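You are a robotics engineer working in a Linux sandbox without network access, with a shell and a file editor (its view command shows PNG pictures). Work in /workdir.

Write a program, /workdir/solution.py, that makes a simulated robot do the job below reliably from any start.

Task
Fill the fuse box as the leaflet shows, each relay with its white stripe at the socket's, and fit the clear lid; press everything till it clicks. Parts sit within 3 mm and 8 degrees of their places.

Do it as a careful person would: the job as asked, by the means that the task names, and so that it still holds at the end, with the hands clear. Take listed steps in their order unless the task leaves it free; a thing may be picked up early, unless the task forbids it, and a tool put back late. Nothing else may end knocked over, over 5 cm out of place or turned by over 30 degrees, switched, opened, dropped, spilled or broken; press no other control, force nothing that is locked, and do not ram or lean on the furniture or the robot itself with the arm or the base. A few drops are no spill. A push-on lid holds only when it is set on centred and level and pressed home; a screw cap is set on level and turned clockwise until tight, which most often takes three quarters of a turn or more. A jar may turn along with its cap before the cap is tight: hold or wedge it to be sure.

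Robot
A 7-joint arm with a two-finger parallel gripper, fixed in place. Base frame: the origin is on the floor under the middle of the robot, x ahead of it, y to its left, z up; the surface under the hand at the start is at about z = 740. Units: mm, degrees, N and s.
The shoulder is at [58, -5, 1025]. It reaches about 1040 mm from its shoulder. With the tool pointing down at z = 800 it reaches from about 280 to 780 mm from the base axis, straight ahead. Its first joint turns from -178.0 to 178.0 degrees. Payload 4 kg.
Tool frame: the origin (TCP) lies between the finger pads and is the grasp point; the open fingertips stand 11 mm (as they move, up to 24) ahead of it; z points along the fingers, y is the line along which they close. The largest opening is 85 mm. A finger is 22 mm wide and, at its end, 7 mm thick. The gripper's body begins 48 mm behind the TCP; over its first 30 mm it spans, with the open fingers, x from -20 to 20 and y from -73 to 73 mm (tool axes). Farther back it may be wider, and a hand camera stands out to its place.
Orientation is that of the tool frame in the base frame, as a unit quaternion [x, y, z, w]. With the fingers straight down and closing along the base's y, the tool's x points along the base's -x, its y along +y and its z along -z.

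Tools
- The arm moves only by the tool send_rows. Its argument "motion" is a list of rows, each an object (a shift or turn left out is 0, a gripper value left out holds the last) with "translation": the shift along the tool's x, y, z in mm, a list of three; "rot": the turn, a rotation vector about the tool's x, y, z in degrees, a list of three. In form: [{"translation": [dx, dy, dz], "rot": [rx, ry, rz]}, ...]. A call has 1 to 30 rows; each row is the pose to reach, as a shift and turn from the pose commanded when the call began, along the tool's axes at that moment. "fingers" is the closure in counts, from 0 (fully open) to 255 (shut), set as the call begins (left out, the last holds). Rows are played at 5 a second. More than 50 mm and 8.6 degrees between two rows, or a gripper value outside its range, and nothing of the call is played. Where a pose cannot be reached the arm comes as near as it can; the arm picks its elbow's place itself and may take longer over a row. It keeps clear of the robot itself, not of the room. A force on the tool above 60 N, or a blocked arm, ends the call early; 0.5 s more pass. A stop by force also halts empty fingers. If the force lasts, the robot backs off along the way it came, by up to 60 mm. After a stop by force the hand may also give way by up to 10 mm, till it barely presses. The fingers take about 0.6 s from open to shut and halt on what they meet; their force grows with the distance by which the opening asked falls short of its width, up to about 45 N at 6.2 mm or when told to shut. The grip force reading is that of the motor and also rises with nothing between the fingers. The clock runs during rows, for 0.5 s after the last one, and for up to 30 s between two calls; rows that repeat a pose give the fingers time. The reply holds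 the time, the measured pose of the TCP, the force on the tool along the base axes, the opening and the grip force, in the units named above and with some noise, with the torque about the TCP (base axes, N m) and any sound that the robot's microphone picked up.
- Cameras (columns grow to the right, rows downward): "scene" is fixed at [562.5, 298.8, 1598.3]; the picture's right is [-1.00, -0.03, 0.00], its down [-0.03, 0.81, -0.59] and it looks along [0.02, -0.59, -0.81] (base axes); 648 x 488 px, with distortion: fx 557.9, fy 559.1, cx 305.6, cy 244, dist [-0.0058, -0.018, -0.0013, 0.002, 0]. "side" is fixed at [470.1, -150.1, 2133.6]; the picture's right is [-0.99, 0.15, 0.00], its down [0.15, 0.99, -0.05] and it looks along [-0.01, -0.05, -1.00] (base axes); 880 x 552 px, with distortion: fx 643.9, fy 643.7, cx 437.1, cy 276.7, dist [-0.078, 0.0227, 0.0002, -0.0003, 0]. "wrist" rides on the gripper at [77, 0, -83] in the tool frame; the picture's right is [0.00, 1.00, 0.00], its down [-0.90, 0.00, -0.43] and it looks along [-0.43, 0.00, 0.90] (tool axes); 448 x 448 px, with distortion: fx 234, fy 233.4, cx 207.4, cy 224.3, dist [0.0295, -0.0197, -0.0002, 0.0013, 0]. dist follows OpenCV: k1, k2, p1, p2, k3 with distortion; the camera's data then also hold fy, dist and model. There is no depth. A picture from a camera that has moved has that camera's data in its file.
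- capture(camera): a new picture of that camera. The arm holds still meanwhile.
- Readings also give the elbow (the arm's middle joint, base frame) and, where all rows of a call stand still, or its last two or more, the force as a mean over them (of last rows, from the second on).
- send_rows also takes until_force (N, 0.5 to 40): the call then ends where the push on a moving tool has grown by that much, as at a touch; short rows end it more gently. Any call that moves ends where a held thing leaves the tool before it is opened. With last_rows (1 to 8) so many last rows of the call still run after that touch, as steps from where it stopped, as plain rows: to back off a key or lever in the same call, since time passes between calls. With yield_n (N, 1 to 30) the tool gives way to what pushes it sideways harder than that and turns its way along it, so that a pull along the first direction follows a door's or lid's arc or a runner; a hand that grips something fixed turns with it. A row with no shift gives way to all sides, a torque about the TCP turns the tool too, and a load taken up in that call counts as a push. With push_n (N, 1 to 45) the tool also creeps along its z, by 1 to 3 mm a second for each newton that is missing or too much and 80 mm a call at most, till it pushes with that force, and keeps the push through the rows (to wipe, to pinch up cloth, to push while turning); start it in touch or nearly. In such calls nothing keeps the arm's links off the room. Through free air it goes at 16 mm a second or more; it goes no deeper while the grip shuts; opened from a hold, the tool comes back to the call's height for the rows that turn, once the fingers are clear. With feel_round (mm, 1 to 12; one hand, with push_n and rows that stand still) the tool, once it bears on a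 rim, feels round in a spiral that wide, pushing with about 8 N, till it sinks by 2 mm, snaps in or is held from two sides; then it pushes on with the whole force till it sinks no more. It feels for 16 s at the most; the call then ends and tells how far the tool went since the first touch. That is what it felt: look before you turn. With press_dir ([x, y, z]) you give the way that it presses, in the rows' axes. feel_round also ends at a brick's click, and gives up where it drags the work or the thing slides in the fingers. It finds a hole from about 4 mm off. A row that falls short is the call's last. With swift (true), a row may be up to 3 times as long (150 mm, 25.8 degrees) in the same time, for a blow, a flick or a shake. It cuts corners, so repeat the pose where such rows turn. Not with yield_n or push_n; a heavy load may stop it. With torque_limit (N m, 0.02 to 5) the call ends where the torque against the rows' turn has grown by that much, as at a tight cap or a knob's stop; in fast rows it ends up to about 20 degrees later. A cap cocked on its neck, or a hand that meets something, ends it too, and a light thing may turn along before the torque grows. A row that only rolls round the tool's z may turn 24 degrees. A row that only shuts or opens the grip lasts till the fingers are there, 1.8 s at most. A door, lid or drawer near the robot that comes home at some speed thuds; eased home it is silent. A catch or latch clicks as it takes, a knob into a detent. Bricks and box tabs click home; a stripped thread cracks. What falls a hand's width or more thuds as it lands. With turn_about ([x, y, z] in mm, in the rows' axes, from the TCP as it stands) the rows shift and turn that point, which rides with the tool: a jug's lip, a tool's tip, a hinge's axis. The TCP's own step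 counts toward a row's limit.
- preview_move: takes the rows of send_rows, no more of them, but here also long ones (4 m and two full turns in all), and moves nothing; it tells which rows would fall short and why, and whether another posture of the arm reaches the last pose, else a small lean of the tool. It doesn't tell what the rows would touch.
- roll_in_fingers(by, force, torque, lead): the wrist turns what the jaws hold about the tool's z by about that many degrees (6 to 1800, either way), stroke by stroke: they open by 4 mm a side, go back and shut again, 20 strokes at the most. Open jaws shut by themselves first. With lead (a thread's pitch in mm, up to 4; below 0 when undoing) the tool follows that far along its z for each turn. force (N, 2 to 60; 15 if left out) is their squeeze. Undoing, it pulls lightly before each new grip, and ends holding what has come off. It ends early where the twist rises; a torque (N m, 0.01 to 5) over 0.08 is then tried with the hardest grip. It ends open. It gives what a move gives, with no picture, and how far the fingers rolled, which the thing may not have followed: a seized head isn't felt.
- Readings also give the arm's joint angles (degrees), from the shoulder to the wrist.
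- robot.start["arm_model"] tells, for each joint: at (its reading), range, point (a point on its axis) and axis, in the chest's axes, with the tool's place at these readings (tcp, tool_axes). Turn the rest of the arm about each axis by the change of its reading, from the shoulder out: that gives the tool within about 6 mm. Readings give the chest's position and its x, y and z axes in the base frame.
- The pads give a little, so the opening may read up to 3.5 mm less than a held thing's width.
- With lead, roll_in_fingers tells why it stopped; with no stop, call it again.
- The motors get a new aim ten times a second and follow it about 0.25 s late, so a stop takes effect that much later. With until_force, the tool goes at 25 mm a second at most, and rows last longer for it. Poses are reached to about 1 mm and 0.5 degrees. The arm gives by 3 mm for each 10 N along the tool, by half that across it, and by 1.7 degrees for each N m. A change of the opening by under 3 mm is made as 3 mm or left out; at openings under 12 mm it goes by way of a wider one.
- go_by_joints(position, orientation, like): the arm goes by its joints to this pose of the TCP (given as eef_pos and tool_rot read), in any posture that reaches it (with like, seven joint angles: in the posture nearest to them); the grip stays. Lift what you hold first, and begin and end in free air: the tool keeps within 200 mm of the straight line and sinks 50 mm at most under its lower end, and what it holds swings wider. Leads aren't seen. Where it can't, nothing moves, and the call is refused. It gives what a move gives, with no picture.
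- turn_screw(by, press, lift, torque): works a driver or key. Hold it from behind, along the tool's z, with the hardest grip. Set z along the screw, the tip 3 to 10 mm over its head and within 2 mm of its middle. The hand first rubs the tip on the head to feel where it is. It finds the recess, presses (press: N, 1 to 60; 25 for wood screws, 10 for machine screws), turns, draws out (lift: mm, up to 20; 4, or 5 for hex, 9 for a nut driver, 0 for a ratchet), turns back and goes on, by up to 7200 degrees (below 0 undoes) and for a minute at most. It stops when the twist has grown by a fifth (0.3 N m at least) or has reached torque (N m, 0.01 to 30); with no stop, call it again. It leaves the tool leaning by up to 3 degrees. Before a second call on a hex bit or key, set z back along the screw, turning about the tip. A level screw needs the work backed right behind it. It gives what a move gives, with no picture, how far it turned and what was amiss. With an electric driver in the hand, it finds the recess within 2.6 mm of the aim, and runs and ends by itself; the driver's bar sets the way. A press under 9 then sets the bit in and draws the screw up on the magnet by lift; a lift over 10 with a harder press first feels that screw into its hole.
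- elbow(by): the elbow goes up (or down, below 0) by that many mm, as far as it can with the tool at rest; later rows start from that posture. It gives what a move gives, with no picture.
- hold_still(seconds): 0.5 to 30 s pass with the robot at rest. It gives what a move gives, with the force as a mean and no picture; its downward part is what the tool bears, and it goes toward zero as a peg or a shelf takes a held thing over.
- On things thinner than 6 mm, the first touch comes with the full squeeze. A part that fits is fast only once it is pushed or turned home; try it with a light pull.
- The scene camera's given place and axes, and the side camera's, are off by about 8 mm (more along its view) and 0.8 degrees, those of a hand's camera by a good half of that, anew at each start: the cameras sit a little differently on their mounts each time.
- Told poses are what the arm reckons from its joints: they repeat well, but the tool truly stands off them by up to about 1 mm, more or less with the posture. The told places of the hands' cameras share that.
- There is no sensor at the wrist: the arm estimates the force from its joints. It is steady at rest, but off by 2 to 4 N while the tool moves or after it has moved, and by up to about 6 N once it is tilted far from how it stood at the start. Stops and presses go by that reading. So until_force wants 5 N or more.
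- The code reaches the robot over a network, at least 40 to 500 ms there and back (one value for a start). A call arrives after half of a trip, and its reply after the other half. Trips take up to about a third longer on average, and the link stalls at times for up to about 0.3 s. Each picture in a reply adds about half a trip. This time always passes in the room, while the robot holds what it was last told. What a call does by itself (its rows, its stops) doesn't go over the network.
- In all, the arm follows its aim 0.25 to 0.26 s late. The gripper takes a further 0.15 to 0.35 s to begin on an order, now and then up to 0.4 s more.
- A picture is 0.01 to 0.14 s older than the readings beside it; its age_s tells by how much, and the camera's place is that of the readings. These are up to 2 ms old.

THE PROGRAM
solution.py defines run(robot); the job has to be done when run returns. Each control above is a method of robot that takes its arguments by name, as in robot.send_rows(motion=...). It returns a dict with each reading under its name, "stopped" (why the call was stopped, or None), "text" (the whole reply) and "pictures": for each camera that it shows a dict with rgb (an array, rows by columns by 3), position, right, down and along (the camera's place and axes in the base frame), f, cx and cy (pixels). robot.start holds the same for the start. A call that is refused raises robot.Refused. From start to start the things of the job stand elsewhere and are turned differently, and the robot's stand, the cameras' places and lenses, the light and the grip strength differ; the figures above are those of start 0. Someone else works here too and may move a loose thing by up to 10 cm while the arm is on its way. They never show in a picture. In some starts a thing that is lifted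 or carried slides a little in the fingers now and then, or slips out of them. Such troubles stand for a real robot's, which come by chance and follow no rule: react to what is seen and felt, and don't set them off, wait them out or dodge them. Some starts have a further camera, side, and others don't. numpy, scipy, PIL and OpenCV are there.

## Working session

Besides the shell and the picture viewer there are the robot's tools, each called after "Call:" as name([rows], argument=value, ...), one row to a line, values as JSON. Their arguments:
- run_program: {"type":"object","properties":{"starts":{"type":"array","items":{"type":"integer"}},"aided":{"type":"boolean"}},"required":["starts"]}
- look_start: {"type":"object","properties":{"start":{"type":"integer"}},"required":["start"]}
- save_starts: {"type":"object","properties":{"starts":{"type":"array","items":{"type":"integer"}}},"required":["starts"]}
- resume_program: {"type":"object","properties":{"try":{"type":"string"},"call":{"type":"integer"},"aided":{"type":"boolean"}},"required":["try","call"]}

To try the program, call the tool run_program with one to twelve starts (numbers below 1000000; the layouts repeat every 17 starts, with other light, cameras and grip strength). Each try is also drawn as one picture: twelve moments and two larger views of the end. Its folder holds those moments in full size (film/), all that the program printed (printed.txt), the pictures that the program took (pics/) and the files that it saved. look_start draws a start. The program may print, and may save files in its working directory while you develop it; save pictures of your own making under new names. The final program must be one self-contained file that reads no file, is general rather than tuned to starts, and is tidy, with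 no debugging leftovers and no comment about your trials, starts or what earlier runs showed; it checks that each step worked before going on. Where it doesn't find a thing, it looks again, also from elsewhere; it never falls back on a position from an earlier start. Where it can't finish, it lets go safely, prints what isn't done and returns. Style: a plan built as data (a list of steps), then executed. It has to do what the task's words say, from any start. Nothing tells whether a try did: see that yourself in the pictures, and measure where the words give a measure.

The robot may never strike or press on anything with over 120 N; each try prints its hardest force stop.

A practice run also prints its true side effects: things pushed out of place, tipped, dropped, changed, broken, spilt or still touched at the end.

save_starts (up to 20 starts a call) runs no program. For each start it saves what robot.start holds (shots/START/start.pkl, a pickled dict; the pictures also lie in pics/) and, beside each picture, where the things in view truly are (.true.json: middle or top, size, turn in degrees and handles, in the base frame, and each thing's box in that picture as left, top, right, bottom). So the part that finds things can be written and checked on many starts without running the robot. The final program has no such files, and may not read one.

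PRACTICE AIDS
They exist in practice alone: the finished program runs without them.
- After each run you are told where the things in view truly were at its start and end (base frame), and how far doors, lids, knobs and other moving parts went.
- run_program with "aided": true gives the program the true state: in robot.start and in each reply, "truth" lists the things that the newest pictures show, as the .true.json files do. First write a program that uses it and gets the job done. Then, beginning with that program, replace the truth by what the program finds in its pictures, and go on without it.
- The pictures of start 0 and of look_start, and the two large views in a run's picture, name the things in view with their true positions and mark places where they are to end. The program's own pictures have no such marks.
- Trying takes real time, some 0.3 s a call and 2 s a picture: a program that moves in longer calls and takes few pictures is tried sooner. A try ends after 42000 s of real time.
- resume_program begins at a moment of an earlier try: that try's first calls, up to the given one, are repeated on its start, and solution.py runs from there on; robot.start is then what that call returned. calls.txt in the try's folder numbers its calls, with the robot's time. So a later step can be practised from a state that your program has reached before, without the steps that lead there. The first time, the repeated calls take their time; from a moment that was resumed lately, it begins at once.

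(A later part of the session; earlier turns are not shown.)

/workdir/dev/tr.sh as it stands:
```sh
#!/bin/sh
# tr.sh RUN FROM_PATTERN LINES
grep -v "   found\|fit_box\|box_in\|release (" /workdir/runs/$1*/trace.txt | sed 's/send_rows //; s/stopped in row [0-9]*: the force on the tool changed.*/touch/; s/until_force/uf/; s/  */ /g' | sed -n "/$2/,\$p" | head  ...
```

Call:
run_program(starts=[44,46,47,48,49,50,53,54,55,68])

```text
start 44: the program ran to its end; ended at 1583 s after 874 calls; force stops 0; side effects: none; picture: runs/047_start44/film.png
truly, at the start (base frame, mm): grey relay middle [641.0, -153.0, 767.0], turned -135.0 degrees; blue relay middle [513.0, -155.0, 754.0], turned -104.0 degrees; grey relay middle [640.0, -41.0, 754.0], turned -82.0 degrees; orange relay middle [598.0, -195.0, 767.0], turned -135.0 degrees; yellow fuse middle [293.0, -555.0, 755.0], turned 32.0 degrees; red fuse middle [421.0, -521.0, 761.0], turned -135.0 degrees; green fuse middle [299.0, -624.0, 755.0], turned -168.0 degrees; pink fuse middle [308.0, -384.0, 751.0], turned 53.0 degrees; green fuse middle [303.0, -439.0, 755.0], turned 110.0 degrees; blue fuse middle [179.0, -523.0, 753.0], turned 82.0 degrees; pink fuse middle [338.0, -540.0, 755.0], turned -57.0 degrees; clear lid middle [745.0, -246.0, 781.0], turned -34.0 degrees; white fuse middle [386.0, -556.0, 761.0], turned -135.0 degrees
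truly, at the end (base frame, mm): grey relay middle [583.0, -390.0, 800.0], turned -135.0 degrees; blue relay middle [556.0, -416.0, 800.0], turned -135.0 degrees; grey relay middle [529.0, -443.0, 800.0], turned -135.0 degrees; orange relay middle [502.0, -470.0, 800.0], turned -135.0 degrees; yellow fuse middle [552.0, -346.0, 793.0], turned 45.0 degrees; red fuse middle [536.0, -361.0, 793.0], turned -135.0 degrees; green fuse middle [490.0, -408.0, 793.0], turned 45.0 degrees; pink fuse middle [505.0, -392.0, 793.0], turned 45.0 degrees; green fuse middle [521.0, -377.0, 793.0], turned 45.0 degrees; blue fuse middle [474.0, -423.0, 793.0], turned 45.0 degrees; pink fuse middle [458.0, -439.0, 793.0], turned 45.0 degrees; clear lid middle [524.0, -411.0, 807.0], turned 45.0 degrees; engine fuse box middle [524.0, -411.0, 777.0], turned -135.0 degrees; fuse box board middle [513.0, -400.0, 744.0], turned -135.0 degrees; white fuse middle [386.0, -556.0, 761.0], turned -135.0 degrees
blue 20 A fuse: the fingers met something
blue 20 A fuse: the fingers met something
all parts and the lid have clicked home
calls 874 pictures 149 cpu 100

start 46: the program ran to its end; ended at 2053 s after 994 calls; force stops 0; side effects: none; picture: runs/047_start46/film.png
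truly, at the start (base frame, mm): grey relay middle [641.0, -153.0, 767.0], turned -135.0 degrees; blue relay middle [455.0, -207.0, 754.0], turned 10.0 degrees; grey relay middle [653.0, -98.0, 763.0], turned 37.0 degrees; orange relay middle [598.0, -195.0, 767.0], turned -135.0 degrees; yellow fuse middle [294.0, -535.0, 761.0], turned -135.0 degrees; red fuse middle [479.0, -573.0, 755.0], turned 73.0 degrees; green fuse middle [308.0, -594.0, 755.0], turned 57.0 degrees; pink fuse middle [344.0, -458.0, 755.0], turned 81.0 degrees; green fuse middle [356.0, -502.0, 755.0], turned 137.0 degrees; blue fuse middle [211.0, -542.0, 755.0], turned -139.0 degrees; pink fuse middle [330.0, -565.0, 755.0], turned 144.0 degrees; clear lid middle [721.0, -250.0, 781.0], turned -158.0 degrees; engine fuse box middle [524.0, -411.0, 777.0], turned -135.0 degrees
truly, at the end (base frame, mm): grey relay middle [583.0, -390.0, 800.0], turned -135.0 degrees; blue relay middle [556.0, -416.0, 800.0], turned -135.0 degrees; grey relay middle [530.0, -443.0, 800.0], turned -135.0 degrees; orange relay middle [503.0, -470.0, 800.0], turned -135.0 degrees; yellow fuse middle [552.0, -346.0, 793.0], turned -135.0 degrees; red fuse middle [537.0, -361.0, 793.0], turned 45.0 degrees; green fuse middle [490.0, -408.0, 793.0], turned 45.0 degrees; pink fuse middle [506.0, -392.0, 793.0], turned 45.0 degrees; green fuse middle [521.0, -377.0, 793.0], turned 45.0 degrees; blue fuse middle [475.0, -424.0, 793.0], turned 45.0 degrees; pink fuse middle [459.0, -439.0, 793.0], turned 45.0 degrees; clear lid middle [524.0, -411.0, 807.0], turned 45.0 degrees; engine fuse box middle [524.0, -411.0, 777.0], turned -135.0 degrees; fuse box board middle [513.0, -400.0, 744.0], turned -135.0 degrees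; white fuse middle [386.0, -556.0, 761.0], turned -135.0 degrees
second green 40 A fuse: it is not where it was
second green 40 A fuse: it is not where it was
all parts and the lid have clicked home
calls 994 pictures 173 cpu 110

start 47: the program ran to its end; ended at 1493 s after 873 calls; force stops 0; side effects: none; picture: runs/047_start47/film.png
truly, at the start (base frame, mm): grey relay middle [676.0, -117.0, 767.0], turned -135.0 degrees; blue relay middle [577.0, -172.0, 763.0], turned 47.0 degrees; grey relay middle [800.0, -75.0, 754.0], turned 138.0 degrees; orange relay middle [634.0, -160.0, 767.0], turned -135.0 degrees; yellow fuse middle [323.0, -469.0, 755.0], turned -10.0 degrees; red fuse middle [434.0, -494.0, 755.0], turned -18.0 degrees; green fuse middle [365.0, -638.0, 755.0], turned -151.0 degrees; pink fuse middle [383.0, -386.0, 755.0], turned 142.0 degrees; green fuse middle [365.0, -464.0, 761.0], turned -135.0 degrees; blue fuse middle [284.0, -550.0, 755.0], turned -34.0 degrees; pink fuse middle [351.0, -554.0, 755.0], turned -47.0 degrees; clear lid middle [747.0, -231.0, 781.0], turned -135.0 degrees; engine fuse box middle [559.0, -375.0, 777.0], turned -135.0 degrees; fuse box board middle [549.0, -365.0, 744.0], turned -135.0 degrees; white fuse middle [421.0, -520.0, 761.0], turned -135.0 degrees
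truly, at the end (base frame, mm): grey relay middle [618.0, -354.0, 800.0], turned -135.0 degrees; blue relay middle [591.0, -381.0, 800.0], turned -135.0 degrees; grey relay middle [565.0, -408.0, 800.0], turned -135.0 degrees; orange relay middle [538.0, -435.0, 800.0], turned -135.0 degrees; yellow fuse middle [587.0, -310.0, 793.0], turned 45.0 degrees; red fuse middle [572.0, -326.0, 793.0], turned -135.0 degrees; green fuse middle [525.0, -372.0, 793.0], turned 45.0 degrees; pink fuse middle [540.0, -357.0, 793.0], turned 45.0 degrees; green fuse middle [556.0, -341.0, 793.0], turned -135.0 degrees; blue fuse middle [509.0, -388.0, 793.0], turned -135.0 degrees; pink fuse middle [494.0, -403.0, 793.0], turned 45.0 degrees; clear lid middle [559.0, -375.0, 807.0], turned 45.0 degrees; engine fuse box middle [559.0, -375.0, 777.0], turned -135.0 degrees; fuse box board middle [548.0, -365.0, 744.0], turned -135.0 degrees; white fuse middle [421.0, -520.0, 761.0], turned -135.0 degrees
all parts and the lid have clicked home
calls 873 pictures 146 cpu 97

start 48: the program ran to its end; ended at 1888 s after 1046 calls; force stops 0; side effects: none; picture: runs/047_start48/film.png
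truly, at the start (base frame, mm): grey relay middle [511.0, 445.0, 767.0], turned -90.0 degrees; blue relay middle [432.0, 257.0, 754.0], turned 3.0 degrees; grey relay middle [442.0, 511.0, 761.0], turned -180.0 degrees; orange relay middle [511.0, 385.0, 767.0], turned -90.0 degrees; yellow fuse middle [492.0, -39.0, 755.0], turned -50.0 degrees; red fuse middle [662.0, 39.0, 755.0], turned 173.0 degrees; green fuse middle [659.0, -110.0, 755.0], turned -63.0 degrees; pink fuse middle [559.0, 22.0, 755.0], turned 100.0 degrees; green fuse middle [536.0, -20.0, 761.0], turned -90.0 degrees; blue fuse middle [535.0, -135.0, 755.0], turned -135.0 degrees; pink fuse middle [579.0, -46.0, 755.0], turned -83.0 degrees; clear lid middle [630.0, 369.0, 781.0], turned 4.0 degrees; engine fuse box middle [611.0, 180.0, 777.0], turned -90.0 degrees; fuse box board middle [596.0, 180.0, 744.0], turned -90.0 degrees; white fuse middle [616.0, -20.0, 761.0], turned -90.0 degrees
truly, at the end (base frame, mm): grey relay middle [638.0, 237.0, 800.0], turned -90.0 degrees; blue relay middle [638.0, 199.0, 800.0], turned -90.0 degrees; grey relay middle [638.0, 161.0, 800.0], turned -90.0 degrees; orange relay middle [638.0, 123.0, 800.0], turned -90.0 degrees; yellow fuse middle [585.0, 246.0, 793.0], turned 90.0 degrees; red fuse middle [585.0, 224.0, 793.0], turned 90.0 degrees; green fuse middle [585.0, 158.0, 793.0], turned -90.0 degrees; pink fuse middle [585.0, 180.0, 793.0], turned -90.0 degrees; green fuse middle [585.0, 202.0, 793.0], turned -90.0 degrees; blue fuse middle [585.0, 136.0, 793.0], turned -90.0 degrees; pink fuse middle [585.0, 114.0, 793.0], turned -90.0 degrees; clear lid middle [611.0, 180.0, 807.0], turned 90.0 degrees; engine fuse box middle [611.0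, 180.0, 777.0], turned -90.0 degrees; fuse box board middle [596.0, 180.0, 744.0], turned -90.0 degrees; white fuse middle [616.0, -20.0, 761.0], turned -90.0 degrees; fuse box leaflet middle [866.0, 196.0, 873.0], turned -91.0 degrees
grey relay into HORN: it is not where it was
red 50 A fuse: the fingers met something
all parts and the lid have clicked home
calls 1046 pictures 176 cpu 120

start 49: the program ran to its end; ended at 1663 s after 966 calls; force stops 0; side effects: none; picture: runs/047_start49/film.png
truly, at the start (base frame, mm): grey relay middle [711.0, -224.0, 767.0], turned -135.0 degrees; blue relay middle [534.0, -322.0, 763.0], turned 141.0 degrees; grey relay middle [671.0, -146.0, 757.0], turned 135.0 degrees; orange relay middle [669.0, -266.0, 767.0], turned -135.0 degrees; yellow fuse middle [316.0, -515.0, 751.0], turned 78.0 degrees; red fuse middle [454.0, -567.0, 755.0], turned 102.0 degrees; green fuse middle [366.0, -644.0, 755.0], turned -34.0 degrees; pink fuse middle [403.0, -501.0, 755.0], turned 30.0 degrees; green fuse middle [363.0, -506.0, 755.0], turned -77.0 degrees; blue fuse middle [305.0, -556.0, 755.0], turned -31.0 degrees; pink fuse middle [401.0, -607.0, 755.0], turned 42.0 degrees; clear lid middle [802.0, -345.0, 781.0], turned 70.0 degrees; engine fuse box middle [595.0, -482.0, 777.0], turned -135.0 degrees; fuse box board middle [584.0, -471.0, 744.0], turned -135.0 degrees
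truly, at the end (base frame, mm): grey relay middle [654.0, -460.0, 800.0], turned -135.0 degrees; blue relay middle [627.0, -487.0, 800.0], turned -135.0 degrees; grey relay middle [600.0, -514.0, 800.0], turned -135.0 degrees; orange relay middle [573.0, -541.0, 800.0], turned -135.0 degrees; yellow fuse middle [623.0, -416.0, 793.0], turned 45.0 degrees; red fuse middle [607.0, -432.0, 793.0], turned -135.0 degrees; green fuse middle [561.0, -479.0, 793.0], turned 45.0 degrees; pink fuse middle [576.0, -463.0, 793.0], turned 45.0 degrees; green fuse middle [592.0, -448.0, 793.0], turned 45.0 degrees; blue fuse middle [545.0, -494.0, 793.0], turned 45.0 degrees; pink fuse middle [529.0, -510.0, 793.0], turned 45.0 degrees; clear lid middle [594.0, -481.0, 807.0], turned 45.0 degrees; engine fuse box middle [594.0, -481.0, 777.0], turned -135.0 degrees; fuse box board middle [584.0, -471.0, 744.0], turned -135.0 degrees
all parts and the lid have clicked home
calls 966 pictures 166 cpu 108

start 50: the program ran to its end; ended at 1801 s after 1049 calls; force stops 0; side effects: none; picture: runs/047_start50/film.png
truly, at the start (base frame, mm): grey relay middle [676.0, -117.0, 767.0], turned -135.0 degrees; blue relay middle [498.0, -165.0, 754.0], turned -79.0 degrees; grey relay middle [734.0, -107.0, 763.0], turned -54.0 degrees; orange relay middle [634.0, -160.0, 767.0], turned -135.0 degrees; yellow fuse middle [322.0, -453.0, 755.0], turned 114.0 degrees; red fuse middle [503.0, -548.0, 755.0], turned 94.0 degrees; green fuse middle [404.0, -605.0, 755.0], turned -126.0 degrees; pink fuse middle [435.0, -473.0, 755.0], turned 41.0 degrees; green fuse middle [371.0, -453.0, 755.0], turned -33.0 degrees; blue fuse middle [288.0, -571.0, 755.0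], turned -2.0 degrees; pink fuse middle [436.0, -589.0, 755.0], turned 0.0 degrees; clear lid middle [718.0, -251.0, 781.0], turned -43.0 degrees; white fuse middle [421.0, -520.0, 761.0], turned -135.0 degrees
truly, at the end (base frame, mm): grey relay middle [619.0, -354.0, 800.0], turned -135.0 degrees; blue relay middle [592.0, -381.0, 800.0], turned -135.0 degrees; grey relay middle [565.0, -408.0, 800.0], turned -135.0 degrees; orange relay middle [538.0, -435.0, 800.0], turned -135.0 degrees; yellow fuse middle [588.0, -310.0, 793.0], turned 45.0 degrees; red fuse middle [572.0, -326.0, 793.0], turned 45.0 degrees; green fuse middle [525.0, -372.0, 793.0], turned 45.0 degrees; pink fuse middle [541.0, -357.0, 794.0], turned 45.0 degrees; green fuse middle [556.0, -341.0, 793.0], turned 45.0 degrees; blue fuse middle [510.0, -388.0, 793.0], turned 44.0 degrees; pink fuse middle [494.0, -404.0, 793.0], turned 45.0 degrees; clear lid middle [559.0, -375.0, 807.0], turned 45.0 degrees; engine fuse box middle [559.0, -375.0, 777.0], turned -135.0 degrees; fuse box board middle [549.0, -365.0, 744.0], turned -135.0 degrees; white fuse middle [421.0, -520.0, 761.0], turned -135.0 degrees
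red 50 A fuse: stopped in row 5: the held thing left the tool; the commanded pose is now the measured one
second green 40 A fuse: stopped in row 10: the held thing left the tool; the commanded pose is now the measured one
clear lid: stopped in row 3: the held thing left the tool; the commanded pose is now the measured one
all parts and the lid have clicked home
calls 1049 pictures 190 cpu 124

start 53: the program ran to its end; ended at 1889 s after 1094 calls; force stops 0; side effects: none; picture: runs/047_start53/film.png
truly, at the start (base frame, mm): grey relay middle [747.0, -117.0, 767.0], turned -135.0 degrees; blue relay middle [616.0, -132.0, 757.0], turned 135.0 degrees; grey relay middle [839.0, -33.0, 754.0], turned -19.0 degrees; orange relay middle [704.0, -160.0, 767.0], turned -135.0 degrees; yellow fuse middle [365.0, -470.0, 755.0], turned -107.0 degrees; red fuse middle [558.0, -534.0, 755.0], turned 27.0 degrees; green fuse middle [421.0, -578.0, 755.0], turned -169.0 degrees; pink fuse middle [487.0, -442.0, 755.0], turned -158.0 degrees; green fuse middle [398.0, -442.0, 755.0], turned 145.0 degrees; blue fuse middle [351.0, -590.0, 755.0], turned 50.0 degrees; pink fuse middle [482.0, -610.0, 755.0], turned 91.0 degrees; clear lid middle [856.0, -197.0, 781.0], turned 59.0 degrees; white fuse middle [492.0, -520.0, 761.0], turned -135.0 degrees
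truly, at the end (base frame, mm): grey relay middle [689.0, -354.0, 800.0], turned -135.0 degrees; blue relay middle [662.0, -381.0, 800.0], turned -135.0 degrees; grey relay middle [635.0, -408.0, 800.0], turned -135.0 degrees; orange relay middle [609.0, -435.0, 800.0], turned -135.0 degrees; yellow fuse middle [658.0, -310.0, 793.0], turned 45.0 degrees; red fuse middle [642.0, -326.0, 793.0], turned 45.0 degrees; green fuse middle [596.0, -372.0, 793.0], turned 45.0 degrees; pink fuse middle [611.0, -357.0, 793.0], turned 45.0 degrees; green fuse middle [627.0, -341.0, 793.0], turned -135.0 degrees; blue fuse middle [580.0, -388.0, 793.0], turned 45.0 degrees; pink fuse middle [565.0, -404.0, 793.0], turned 45.0 degrees; clear lid middle [630.0, -375.0, 807.0], turned 45.0 degrees; engine fuse box middle [630.0, -375.0, 777.0], turned -135.0 degrees; fuse box board middle [619.0, -365.0, 744.0], turned -135.0 degrees; white fuse middle [492.0, -520.0, 761.0], turned -135.0 degrees
grey relay into HORN: it is not where it was
grey relay into HORN: it is no longer seen at its place
grey relay into HORN: it is not where it was
all parts and the lid have clicked home
calls 1094 pictures 176 cpu 134

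start 54: the program ran to its end; ended at 1779 s after 1064 calls; force stops 0; side effects: none; picture: runs/047_start54/film.png
truly, at the start (base frame, mm): grey relay middle [747.0, -117.0, 767.0], turned -135.0 degrees; blue relay middle [608.0, -140.0, 754.0], turned 141.0 degrees; grey relay middle [771.0, -32.0, 763.0], turned 50.0 degrees; orange relay middle [704.0, -160.0, 767.0], turned -135.0 degrees; yellow fuse middle [354.0, -503.0, 755.0], turned -7.0 degrees; red fuse middle [526.0, -460.0, 755.0], turned 137.0 degrees; green fuse middle [401.0, -659.0, 752.0], turned -81.0 degrees; pink fuse middle [405.0, -395.0, 755.0], turned -23.0 degrees; green fuse middle [320.0, -440.0, 747.0], turned 13.0 degrees; blue fuse middle [323.0, -561.0, 755.0], turned 47.0 degrees; pink fuse middle [386.0, -571.0, 755.0], turned -137.0 degrees; clear lid middle [834.0, -201.0, 781.0], turned 52.0 degrees; engine fuse box middle [630.0, -375.0, 777.0], turned -135.0 degrees; fuse box board middle [619.0, -365.0, 744.0], turned -135.0 degrees
truly, at the end (base frame, mm): grey relay middle [689.0, -354.0, 800.0], turned -135.0 degrees; blue relay middle [662.0, -381.0, 800.0], turned -135.0 degrees; grey relay middle [635.0, -408.0, 800.0], turned -135.0 degrees; orange relay middle [608.0, -434.0, 800.0], turned -135.0 degrees; yellow fuse middle [658.0, -310.0, 793.0], turned 45.0 degrees; red fuse middle [642.0, -326.0, 793.0], turned -135.0 degrees; green fuse middle [596.0, -372.0, 793.0], turned 45.0 degrees; pink fuse middle [611.0, -357.0, 793.0], turned 45.0 degrees; green fuse middle [627.0, -341.0, 793.0], turned 45.0 degrees; blue fuse middle [580.0, -388.0, 793.0], turned 45.0 degrees; pink fuse middle [565.0, -403.0, 793.0], turned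 45.0 degrees; clear lid middle [630.0, -375.0, 807.0], turned 45.0 degrees; engine fuse box middle [630.0, -375.0, 777.0], turned -135.0 degrees; fuse box board middle [619.0, -365.0, 744.0], turned -135.0 degrees; white fuse middle [492.0, -520.0, 761.0], turned -135.0 degrees
blue relay into FAN: it is not where it was
all parts and the lid have clicked home
calls 1064 pictures 174 cpu 121

start 55: the program ran to its end; ended at 1643 s after 928 calls; force stops 0; side effects: none; picture: runs/047_start55/film.png
truly, at the start (base frame, mm): grey relay middle [641.0, -153.0, 767.0], turned -135.0 degrees; blue relay middle [503.0, -209.0, 763.0], turned 150.0 degrees; grey relay middle [687.0, -23.0, 754.0], turned -10.0 degrees; orange relay middle [598.0, -195.0, 767.0], turned -135.0 degrees; yellow fuse middle [285.0, -516.0, 755.0], turned -52.0 degrees; red fuse middle [448.0, -566.0, 755.0], turned -171.0 degrees; green fuse middle [251.0, -600.0, 755.0], turned 136.0 degrees; pink fuse middle [307.0, -436.0, 755.0], turned -165.0 degrees; green fuse middle [300.0, -479.0, 755.0], turned 121.0 degrees; blue fuse middle [225.0, -568.0, 755.0], turned 149.0 degrees; pink fuse middle [306.0, -592.0, 755.0], turned -80.0 degrees; clear lid middle [769.0, -246.0, 781.0], turned -118.0 degrees; engine fuse box middle [524.0, -411.0, 777.0], turned -135.0 degrees; fuse box board middle [513.0, -400.0, 744.0], turned -135.0 degrees; white fuse middle [386.0, -556.0, 761.0], turned -135.0 degrees
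truly, at the end (base frame, mm): grey relay middle [583.0, -390.0, 800.0], turned -135.0 degrees; blue relay middle [556.0, -416.0, 800.0], turned -135.0 degrees; grey relay middle [529.0, -443.0, 800.0], turned -135.0 degrees; orange relay middle [502.0, -470.0, 800.0], turned -135.0 degrees; yellow fuse middle [552.0, -346.0, 793.0], turned 45.0 degrees; red fuse middle [536.0, -361.0, 793.0], turned -135.0 degrees; green fuse middle [490.0, -408.0, 793.0], turned -135.0 degrees; pink fuse middle [505.0, -392.0, 793.0], turned 45.0 degrees; green fuse middle [521.0, -377.0, 793.0], turned -135.0 degrees; blue fuse middle [474.0, -424.0, 793.0], turned 45.0 degrees; pink fuse middle [459.0, -439.0, 793.0], turned 45.0 degrees; clear lid middle [524.0, -411.0, 807.0], turned -135.0 degrees; engine fuse box middle [524.0, -411.0, 777.0], turned -135.0 degrees; fuse box board middle [513.0, -400.0, 744.0], turned -135.0 degrees; white fuse middle [386.0, -556.0, 761.0], turned -135.0 degrees
all parts and the lid have clicked home
calls 928 pictures 156 cpu 90

start 68: the program ran to its end; ended at 1797 s after 1018 calls; force stops 0; side effects: none; picture: runs/047_start68/film.png
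truly, at the start (base frame, mm): grey relay middle [747.0, -47.0, 767.0], turned -135.0 degrees; blue relay middle [593.0, -74.0, 754.0], turned 92.0 degrees; grey relay middle [741.0, 19.0, 763.0], turned 126.0 degrees; orange relay middle [704.0, -89.0, 767.0], turned -135.0 degrees; yellow fuse middle [335.0, -389.0, 755.0], turned 134.0 degrees; red fuse middle [504.0, -393.0, 755.0], turned -177.0 degrees; green fuse middle [409.0, -504.0, 755.0], turned 143.0 degrees; pink fuse middle [355.0, -252.0, 746.0], turned 80.0 degrees; green fuse middle [307.0, -325.0, 746.0], turned -179.0 degrees; blue fuse middle [296.0, -531.0, 746.0], turned -119.0 degrees; pink fuse middle [435.0, -449.0, 755.0], turned 13.0 degrees; clear lid middle [817.0, -160.0, 781.0], turned -135.0 degrees; white fuse middle [492.0, -450.0, 761.0], turned -135.0 degrees
truly, at the end (base frame, mm): grey relay middle [689.0, -283.0, 800.0], turned -135.0 degrees; blue relay middle [662.0, -310.0, 800.0], turned -135.0 degrees; grey relay middle [635.0, -337.0, 800.0], turned -135.0 degrees; orange relay middle [608.0, -364.0, 800.0], turned -135.0 degrees; yellow fuse middle [658.0, -240.0, 793.0], turned 45.0 degrees; red fuse middle [642.0, -255.0, 793.0], turned 45.0 degrees; green fuse middle [596.0, -302.0, 793.0], turned 45.0 degrees; pink fuse middle [611.0, -286.0, 793.0], turned 45.0 degrees; green fuse middle [627.0, -271.0, 793.0], turned 45.0 degrees; blue fuse middle [580.0, -317.0, 793.0], turned 45.0 degrees; pink fuse middle [565.0, -333.0, 793.0], turned 45.0 degrees; clear lid middle [629.0, -305.0, 807.0], turned -135.0 degrees; engine fuse box middle [629.0, -305.0, 777.0], turned -135.0 degrees; fuse box board middle [619.0, -294.0, 744.0], turned -135.0 degrees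; white fuse middle [492.0, -450.0, 761.0], turned -135.0 degrees
all parts and the lid have clicked home
calls 1018 pictures 156 cpu 96
```

```bash
cd /workdir; ls; dev/tr.sh 047_start44 "STEP blue 20" 40; echo ------; dev/tr.sh 047_start48 "STEP red" 40; grep -h ELBOW runs/047*/trace.txt | head -30
```

```text
__pycache__
data
dev
keep
pics
runs
shots
solution.py
src
start0
v
[1176] STEP blue 20 A fuse
[1179] #647 elbow {} (21.9,-25.9,129.3) F (-0.2,-0.6,1.1) op 85.3 
[1193] #654 elbow {} (275.2,-160.8,48.3) F (0.9,-2.5,0.6) op 85.3 
[1197] inspect #656 pic116 blue fuse (322.7,-166.2,2.6) tilt 68 13
[1197] pick cost 12.0 w 14.0 op 20.0 tilt 34>40 to (250.0,-125.0,12.0) up 1 short 0.0
[1210] confirm pic117 blue fuse (323.1,-166.3,2.6) tilt 68
[1215] #667 {'uf': 6.0} (310.5,-165.6,38.1) F (-0.1,-0.6,2.5) op 20.3 touch
[1217] TROUBLE in pick the fingers met something
[1227] #675 elbow {} (346.4,-196.8,62.1) F (0.9,-0.9,2.3) op 84.8 
[1239] inspect #680 pic120 blue fuse (322.7,-166.3,2.6) tilt 68 13
[1239] pick cost 11.9 w 14.0 op 20.0 tilt 30>45 to (250.0,-125.0,12.0) up 1 short 0.0
[1248] confirm pic121 blue fuse (322.9,-166.4,2.6) tilt 68
[1250] #687 {'uf': 6.0} (311.6,-166.8,38.4) F (0.8,0.3,3.0) op 20.0 touch
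[1252] TROUBLE in pick the fingers met something
[1278] inspect #700 pic124 blue fuse (323.4,-166.7,2.4) tilt 69 13
[1278] pick cost 11.8 w 14.0 op 25.0 tilt 30>45 to (250.0,-125.0,12.0) up 1 short 0.0
[1290] confirm pic125 blue fuse (323.7,-166.6,2.4) tilt 69
[1309] carry #720 pic126 blue fuse (249.2,-126.1,51.2) tilt 0 op 14.0 shift (-0.4,0.0,0.6) 0.0
[1311] #722 {'uf': 6.0} (267.0,-134.1,27.3) F (-0.1,0.2,0.9) op 14.0 touch
[1320] #726 elbow {} (265.8,-134.1,87.4) F (-2.2,0.0,-1.2) op 85.3 
[1339] inspect #735 pic129 blue fuse (249.7,-124.8,11.7) tilt 0 13
[1339] pick cost 5.1 w 12.0 op 30.0 tilt 0>0 to (44.0,-26.0,44.0) up 1 short 0
[1348] confirm pic130 blue fuse (249.7,-125.0,11.7) tilt 0
[1361] #749 elbow {} (249.9,-124.9,97.5) F (-2.1,0.7,1.0) op 12.0 
[1367] carry #752 pic131 blue fuse (44.4,-25.4,77.9) tilt 0 op 12.0 shift (-0.0,-0.0,0.3) 0.0
[1375] #760 {'uf': 6.0} (43.3,-26.1,76.2) F (-0.2,-0.9,1.7) op 12.0 touch
[1379] #761 {'uf': 15.0} 15 (43.5,-25.9,73.7) F (-0.2,-0.6,2.5) op 12.0 touch
[1382] #762 {'uf': 25.0} 25 (43.4,-25.7,69.4) F (1.0,-1.5,4.1) op 12.0 snap touch
[1385] set_in True (0.5,-0.4,-0.7)
[1388] height pic132 -1.7 blue fuse (44.0,-26.0,44.0) tilt 0
[1388] STEP second pink 30 A fuse
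[1408] inspect #775 pic135 pink fuse (222.9,-40.3,5.5) tilt 90 13
[1408] pick cost 13.6 w 14.0 op 32.0 tilt 30>60 to (175.0,-50.0,12.0) up 1 short 0.0
[1418] confirm pic136 pink fuse (222.9,-40.2,5.4) tilt 90
[1435] carry #790 pic137 pink fuse (174.1,-49.3,50.6) tilt 0 op 14.0 shift (-0.5,-0.0,0.4) 0.0
[1436] #792 {'uf': 6.0} (195.5,-61.6,24.4) F (0.0,1.7,0.5) op 14.0 touch
[1444] #796 elbow {} (194.4,-62.0,84.8) F (-0.7,0.6,-1.6) op 84.8 
[1466] inspect #806 pic140 pink fuse (175.9,-50.5,11.8) tilt 0 13
[1466] pick cost 5.1 w 12.0 op 30.0 tilt 0>0 to (66.0,-26.0,44.0) up 1 short 0
[1471] confirm pic141 pink fuse (176.2,-50.3,11.8) tilt 0
------
[869] STEP red 50 A fuse
[872] #445 elbow {} (-65.8,-26.8,130.0) F (-1.2,1.1,0.0) op 85.3 
[892] inspect #455 pic88 red fuse (141.3,51.0,5.7) tilt 90 14
[892] pick cost 5.7 w 14.0 op 32.0 tilt 0>0 to (25.0,-125.0,6.0) up 0 short 0.0
[905] confirm pic89 red fuse (141.2,51.0,5.6) tilt 90
[923] carry #474 pic90 red fuse (25.8,-125.4,45.9) tilt 90 op 14.0 shift (-0.0,-0.0,0.2) 0.0
[924] #476 {'uf': 6.0} (25.4,-124.3,27.0) F (-0.7,-1.4,-0.9) op 14.0 touch
[938] #484 elbow {} (80.3,-131.7,56.9) F (0.1,1.4,-2.1) op 85.3 
[948] inspect #488 pic93 red fuse (25.6,-124.2,5.7) tilt 90 14
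[948] pick cost 12.3 w 14.0 op 32.0 tilt 55>35 to (25.0,-125.0,12.0) up 1 short 0.0
[958] confirm pic94 red fuse (25.8,-123.8,5.7) tilt 90
[960] #496 {'uf': 6.0} (10.5,-132.5,31.2) F (0.0,0.5,1.6) op 31.6 touch
[963] TROUBLE in pick the fingers met something
[966] #499 elbow {} (10.7,-132.6,61.1) F (-0.9,0.4,-1.0) op 84.8 
[984] inspect #507 pic97 red fuse (25.0,-124.6,5.9) tilt 90 14
[984] pick cost 11.7 w 14.0 op 32.0 tilt 30>60 to (0.0,-125.0,12.0) up 1 short 0.0
[997] confirm pic98 red fuse (25.1,-124.4,5.9) tilt 90
[1005] #519 elbow {} (14.0,-131.1,88.6) F (-0.2,1.0,0.0) op 14.0 
[1014] carry #523 pic99 red fuse (0.3,-125.4,51.1) tilt 0 op 14.0 shift (-0.4,-0.0,0.3) 0.0
[1016] #525 {'uf': 6.0} (-19.3,-136.3,25.1) F (-0.9,0.3,2.4) op 14.0 touch
[1024] #529 elbow {} (-19.3,-136.2,85.3) F (-0.2,1.6,0.2) op 85.3 
[1041] inspect #537 pic102 red fuse (-0.3,-125.1,12.3) tilt 0 14
[1041] pick cost 5.1 w 12.0 op 30.0 tilt 0>0 to (-44.0,-26.0,44.0) up 1 short 0
[1052] confirm pic103 red fuse (-0.1,-125.4,12.2) tilt 0
[1061] #549 elbow {} (-0.4,-124.6,97.2) F (-1.1,-0.1,1.7) op 11.9 
[1067] carry #552 pic104 red fuse (-43.8,-26.0,77.8) tilt 0 op 11.9 shift (0.0,0.1,0.5) 0.0
[1073] #558 {'uf': 6.0} (-43.9,-26.4,75.1) F (0.8,1.5,0.5) op 11.9 touch
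[1077] #559 {'uf': 15.0} 15 (-44.1,-25.9,69.0) F (2.0,2.0,-0.2) op 11.9 snap touch
[1080] set_in True (-0.5,-0.0,-0.2)
[1083] height pic105 -0.6 red fuse (-44.0,-26.0,44.0) tilt 0
[1083] STEP first green 40 A fuse
[1094] #570 elbow {} (250.0,-99.9,65.0) F (-0.5,1.3,-1.0) op 85.3 
[1105] inspect #575 pic108 green fuse (200.1,-75.2,12.2) tilt 0 14
[1105] pick cost 5.1 w 12.0 op 30.0 tilt 0>0 to (-22.0,-26.0,44.0) up 1 short 0
[1116] confirm pic109 green fuse (200.3,-75.1,12.2) tilt 0
[1129] carry #588 pic110 green fuse (-21.7,-26.2,77.2) tilt 0 op 11.9 shift (-0.0,-0.0,0.9) 0.0
[1137] #596 {'uf': 6.0} (-21.9,-26.2,75.3) F (0.1,0.9,-1.5) op 11.9 touch
[1141] #597 {'uf': 15.0} 15 (-21.9,-25.8,71.5) F (0.8,1.7,-2.5) op 11.9 touch
[1143] #598 {'uf': 25.0} 25 (-22.1,-25.5,69.1) F (0.2,0.3,-1.6) op 11.9 snap touch
[1148] set_in True (-0.2,-0.2,-0.9)
[1554]    ELBOW 423 > 473 rows 3 j3 -44
[625]    ELBOW 427 > 473 rows 3 j3 -41
```

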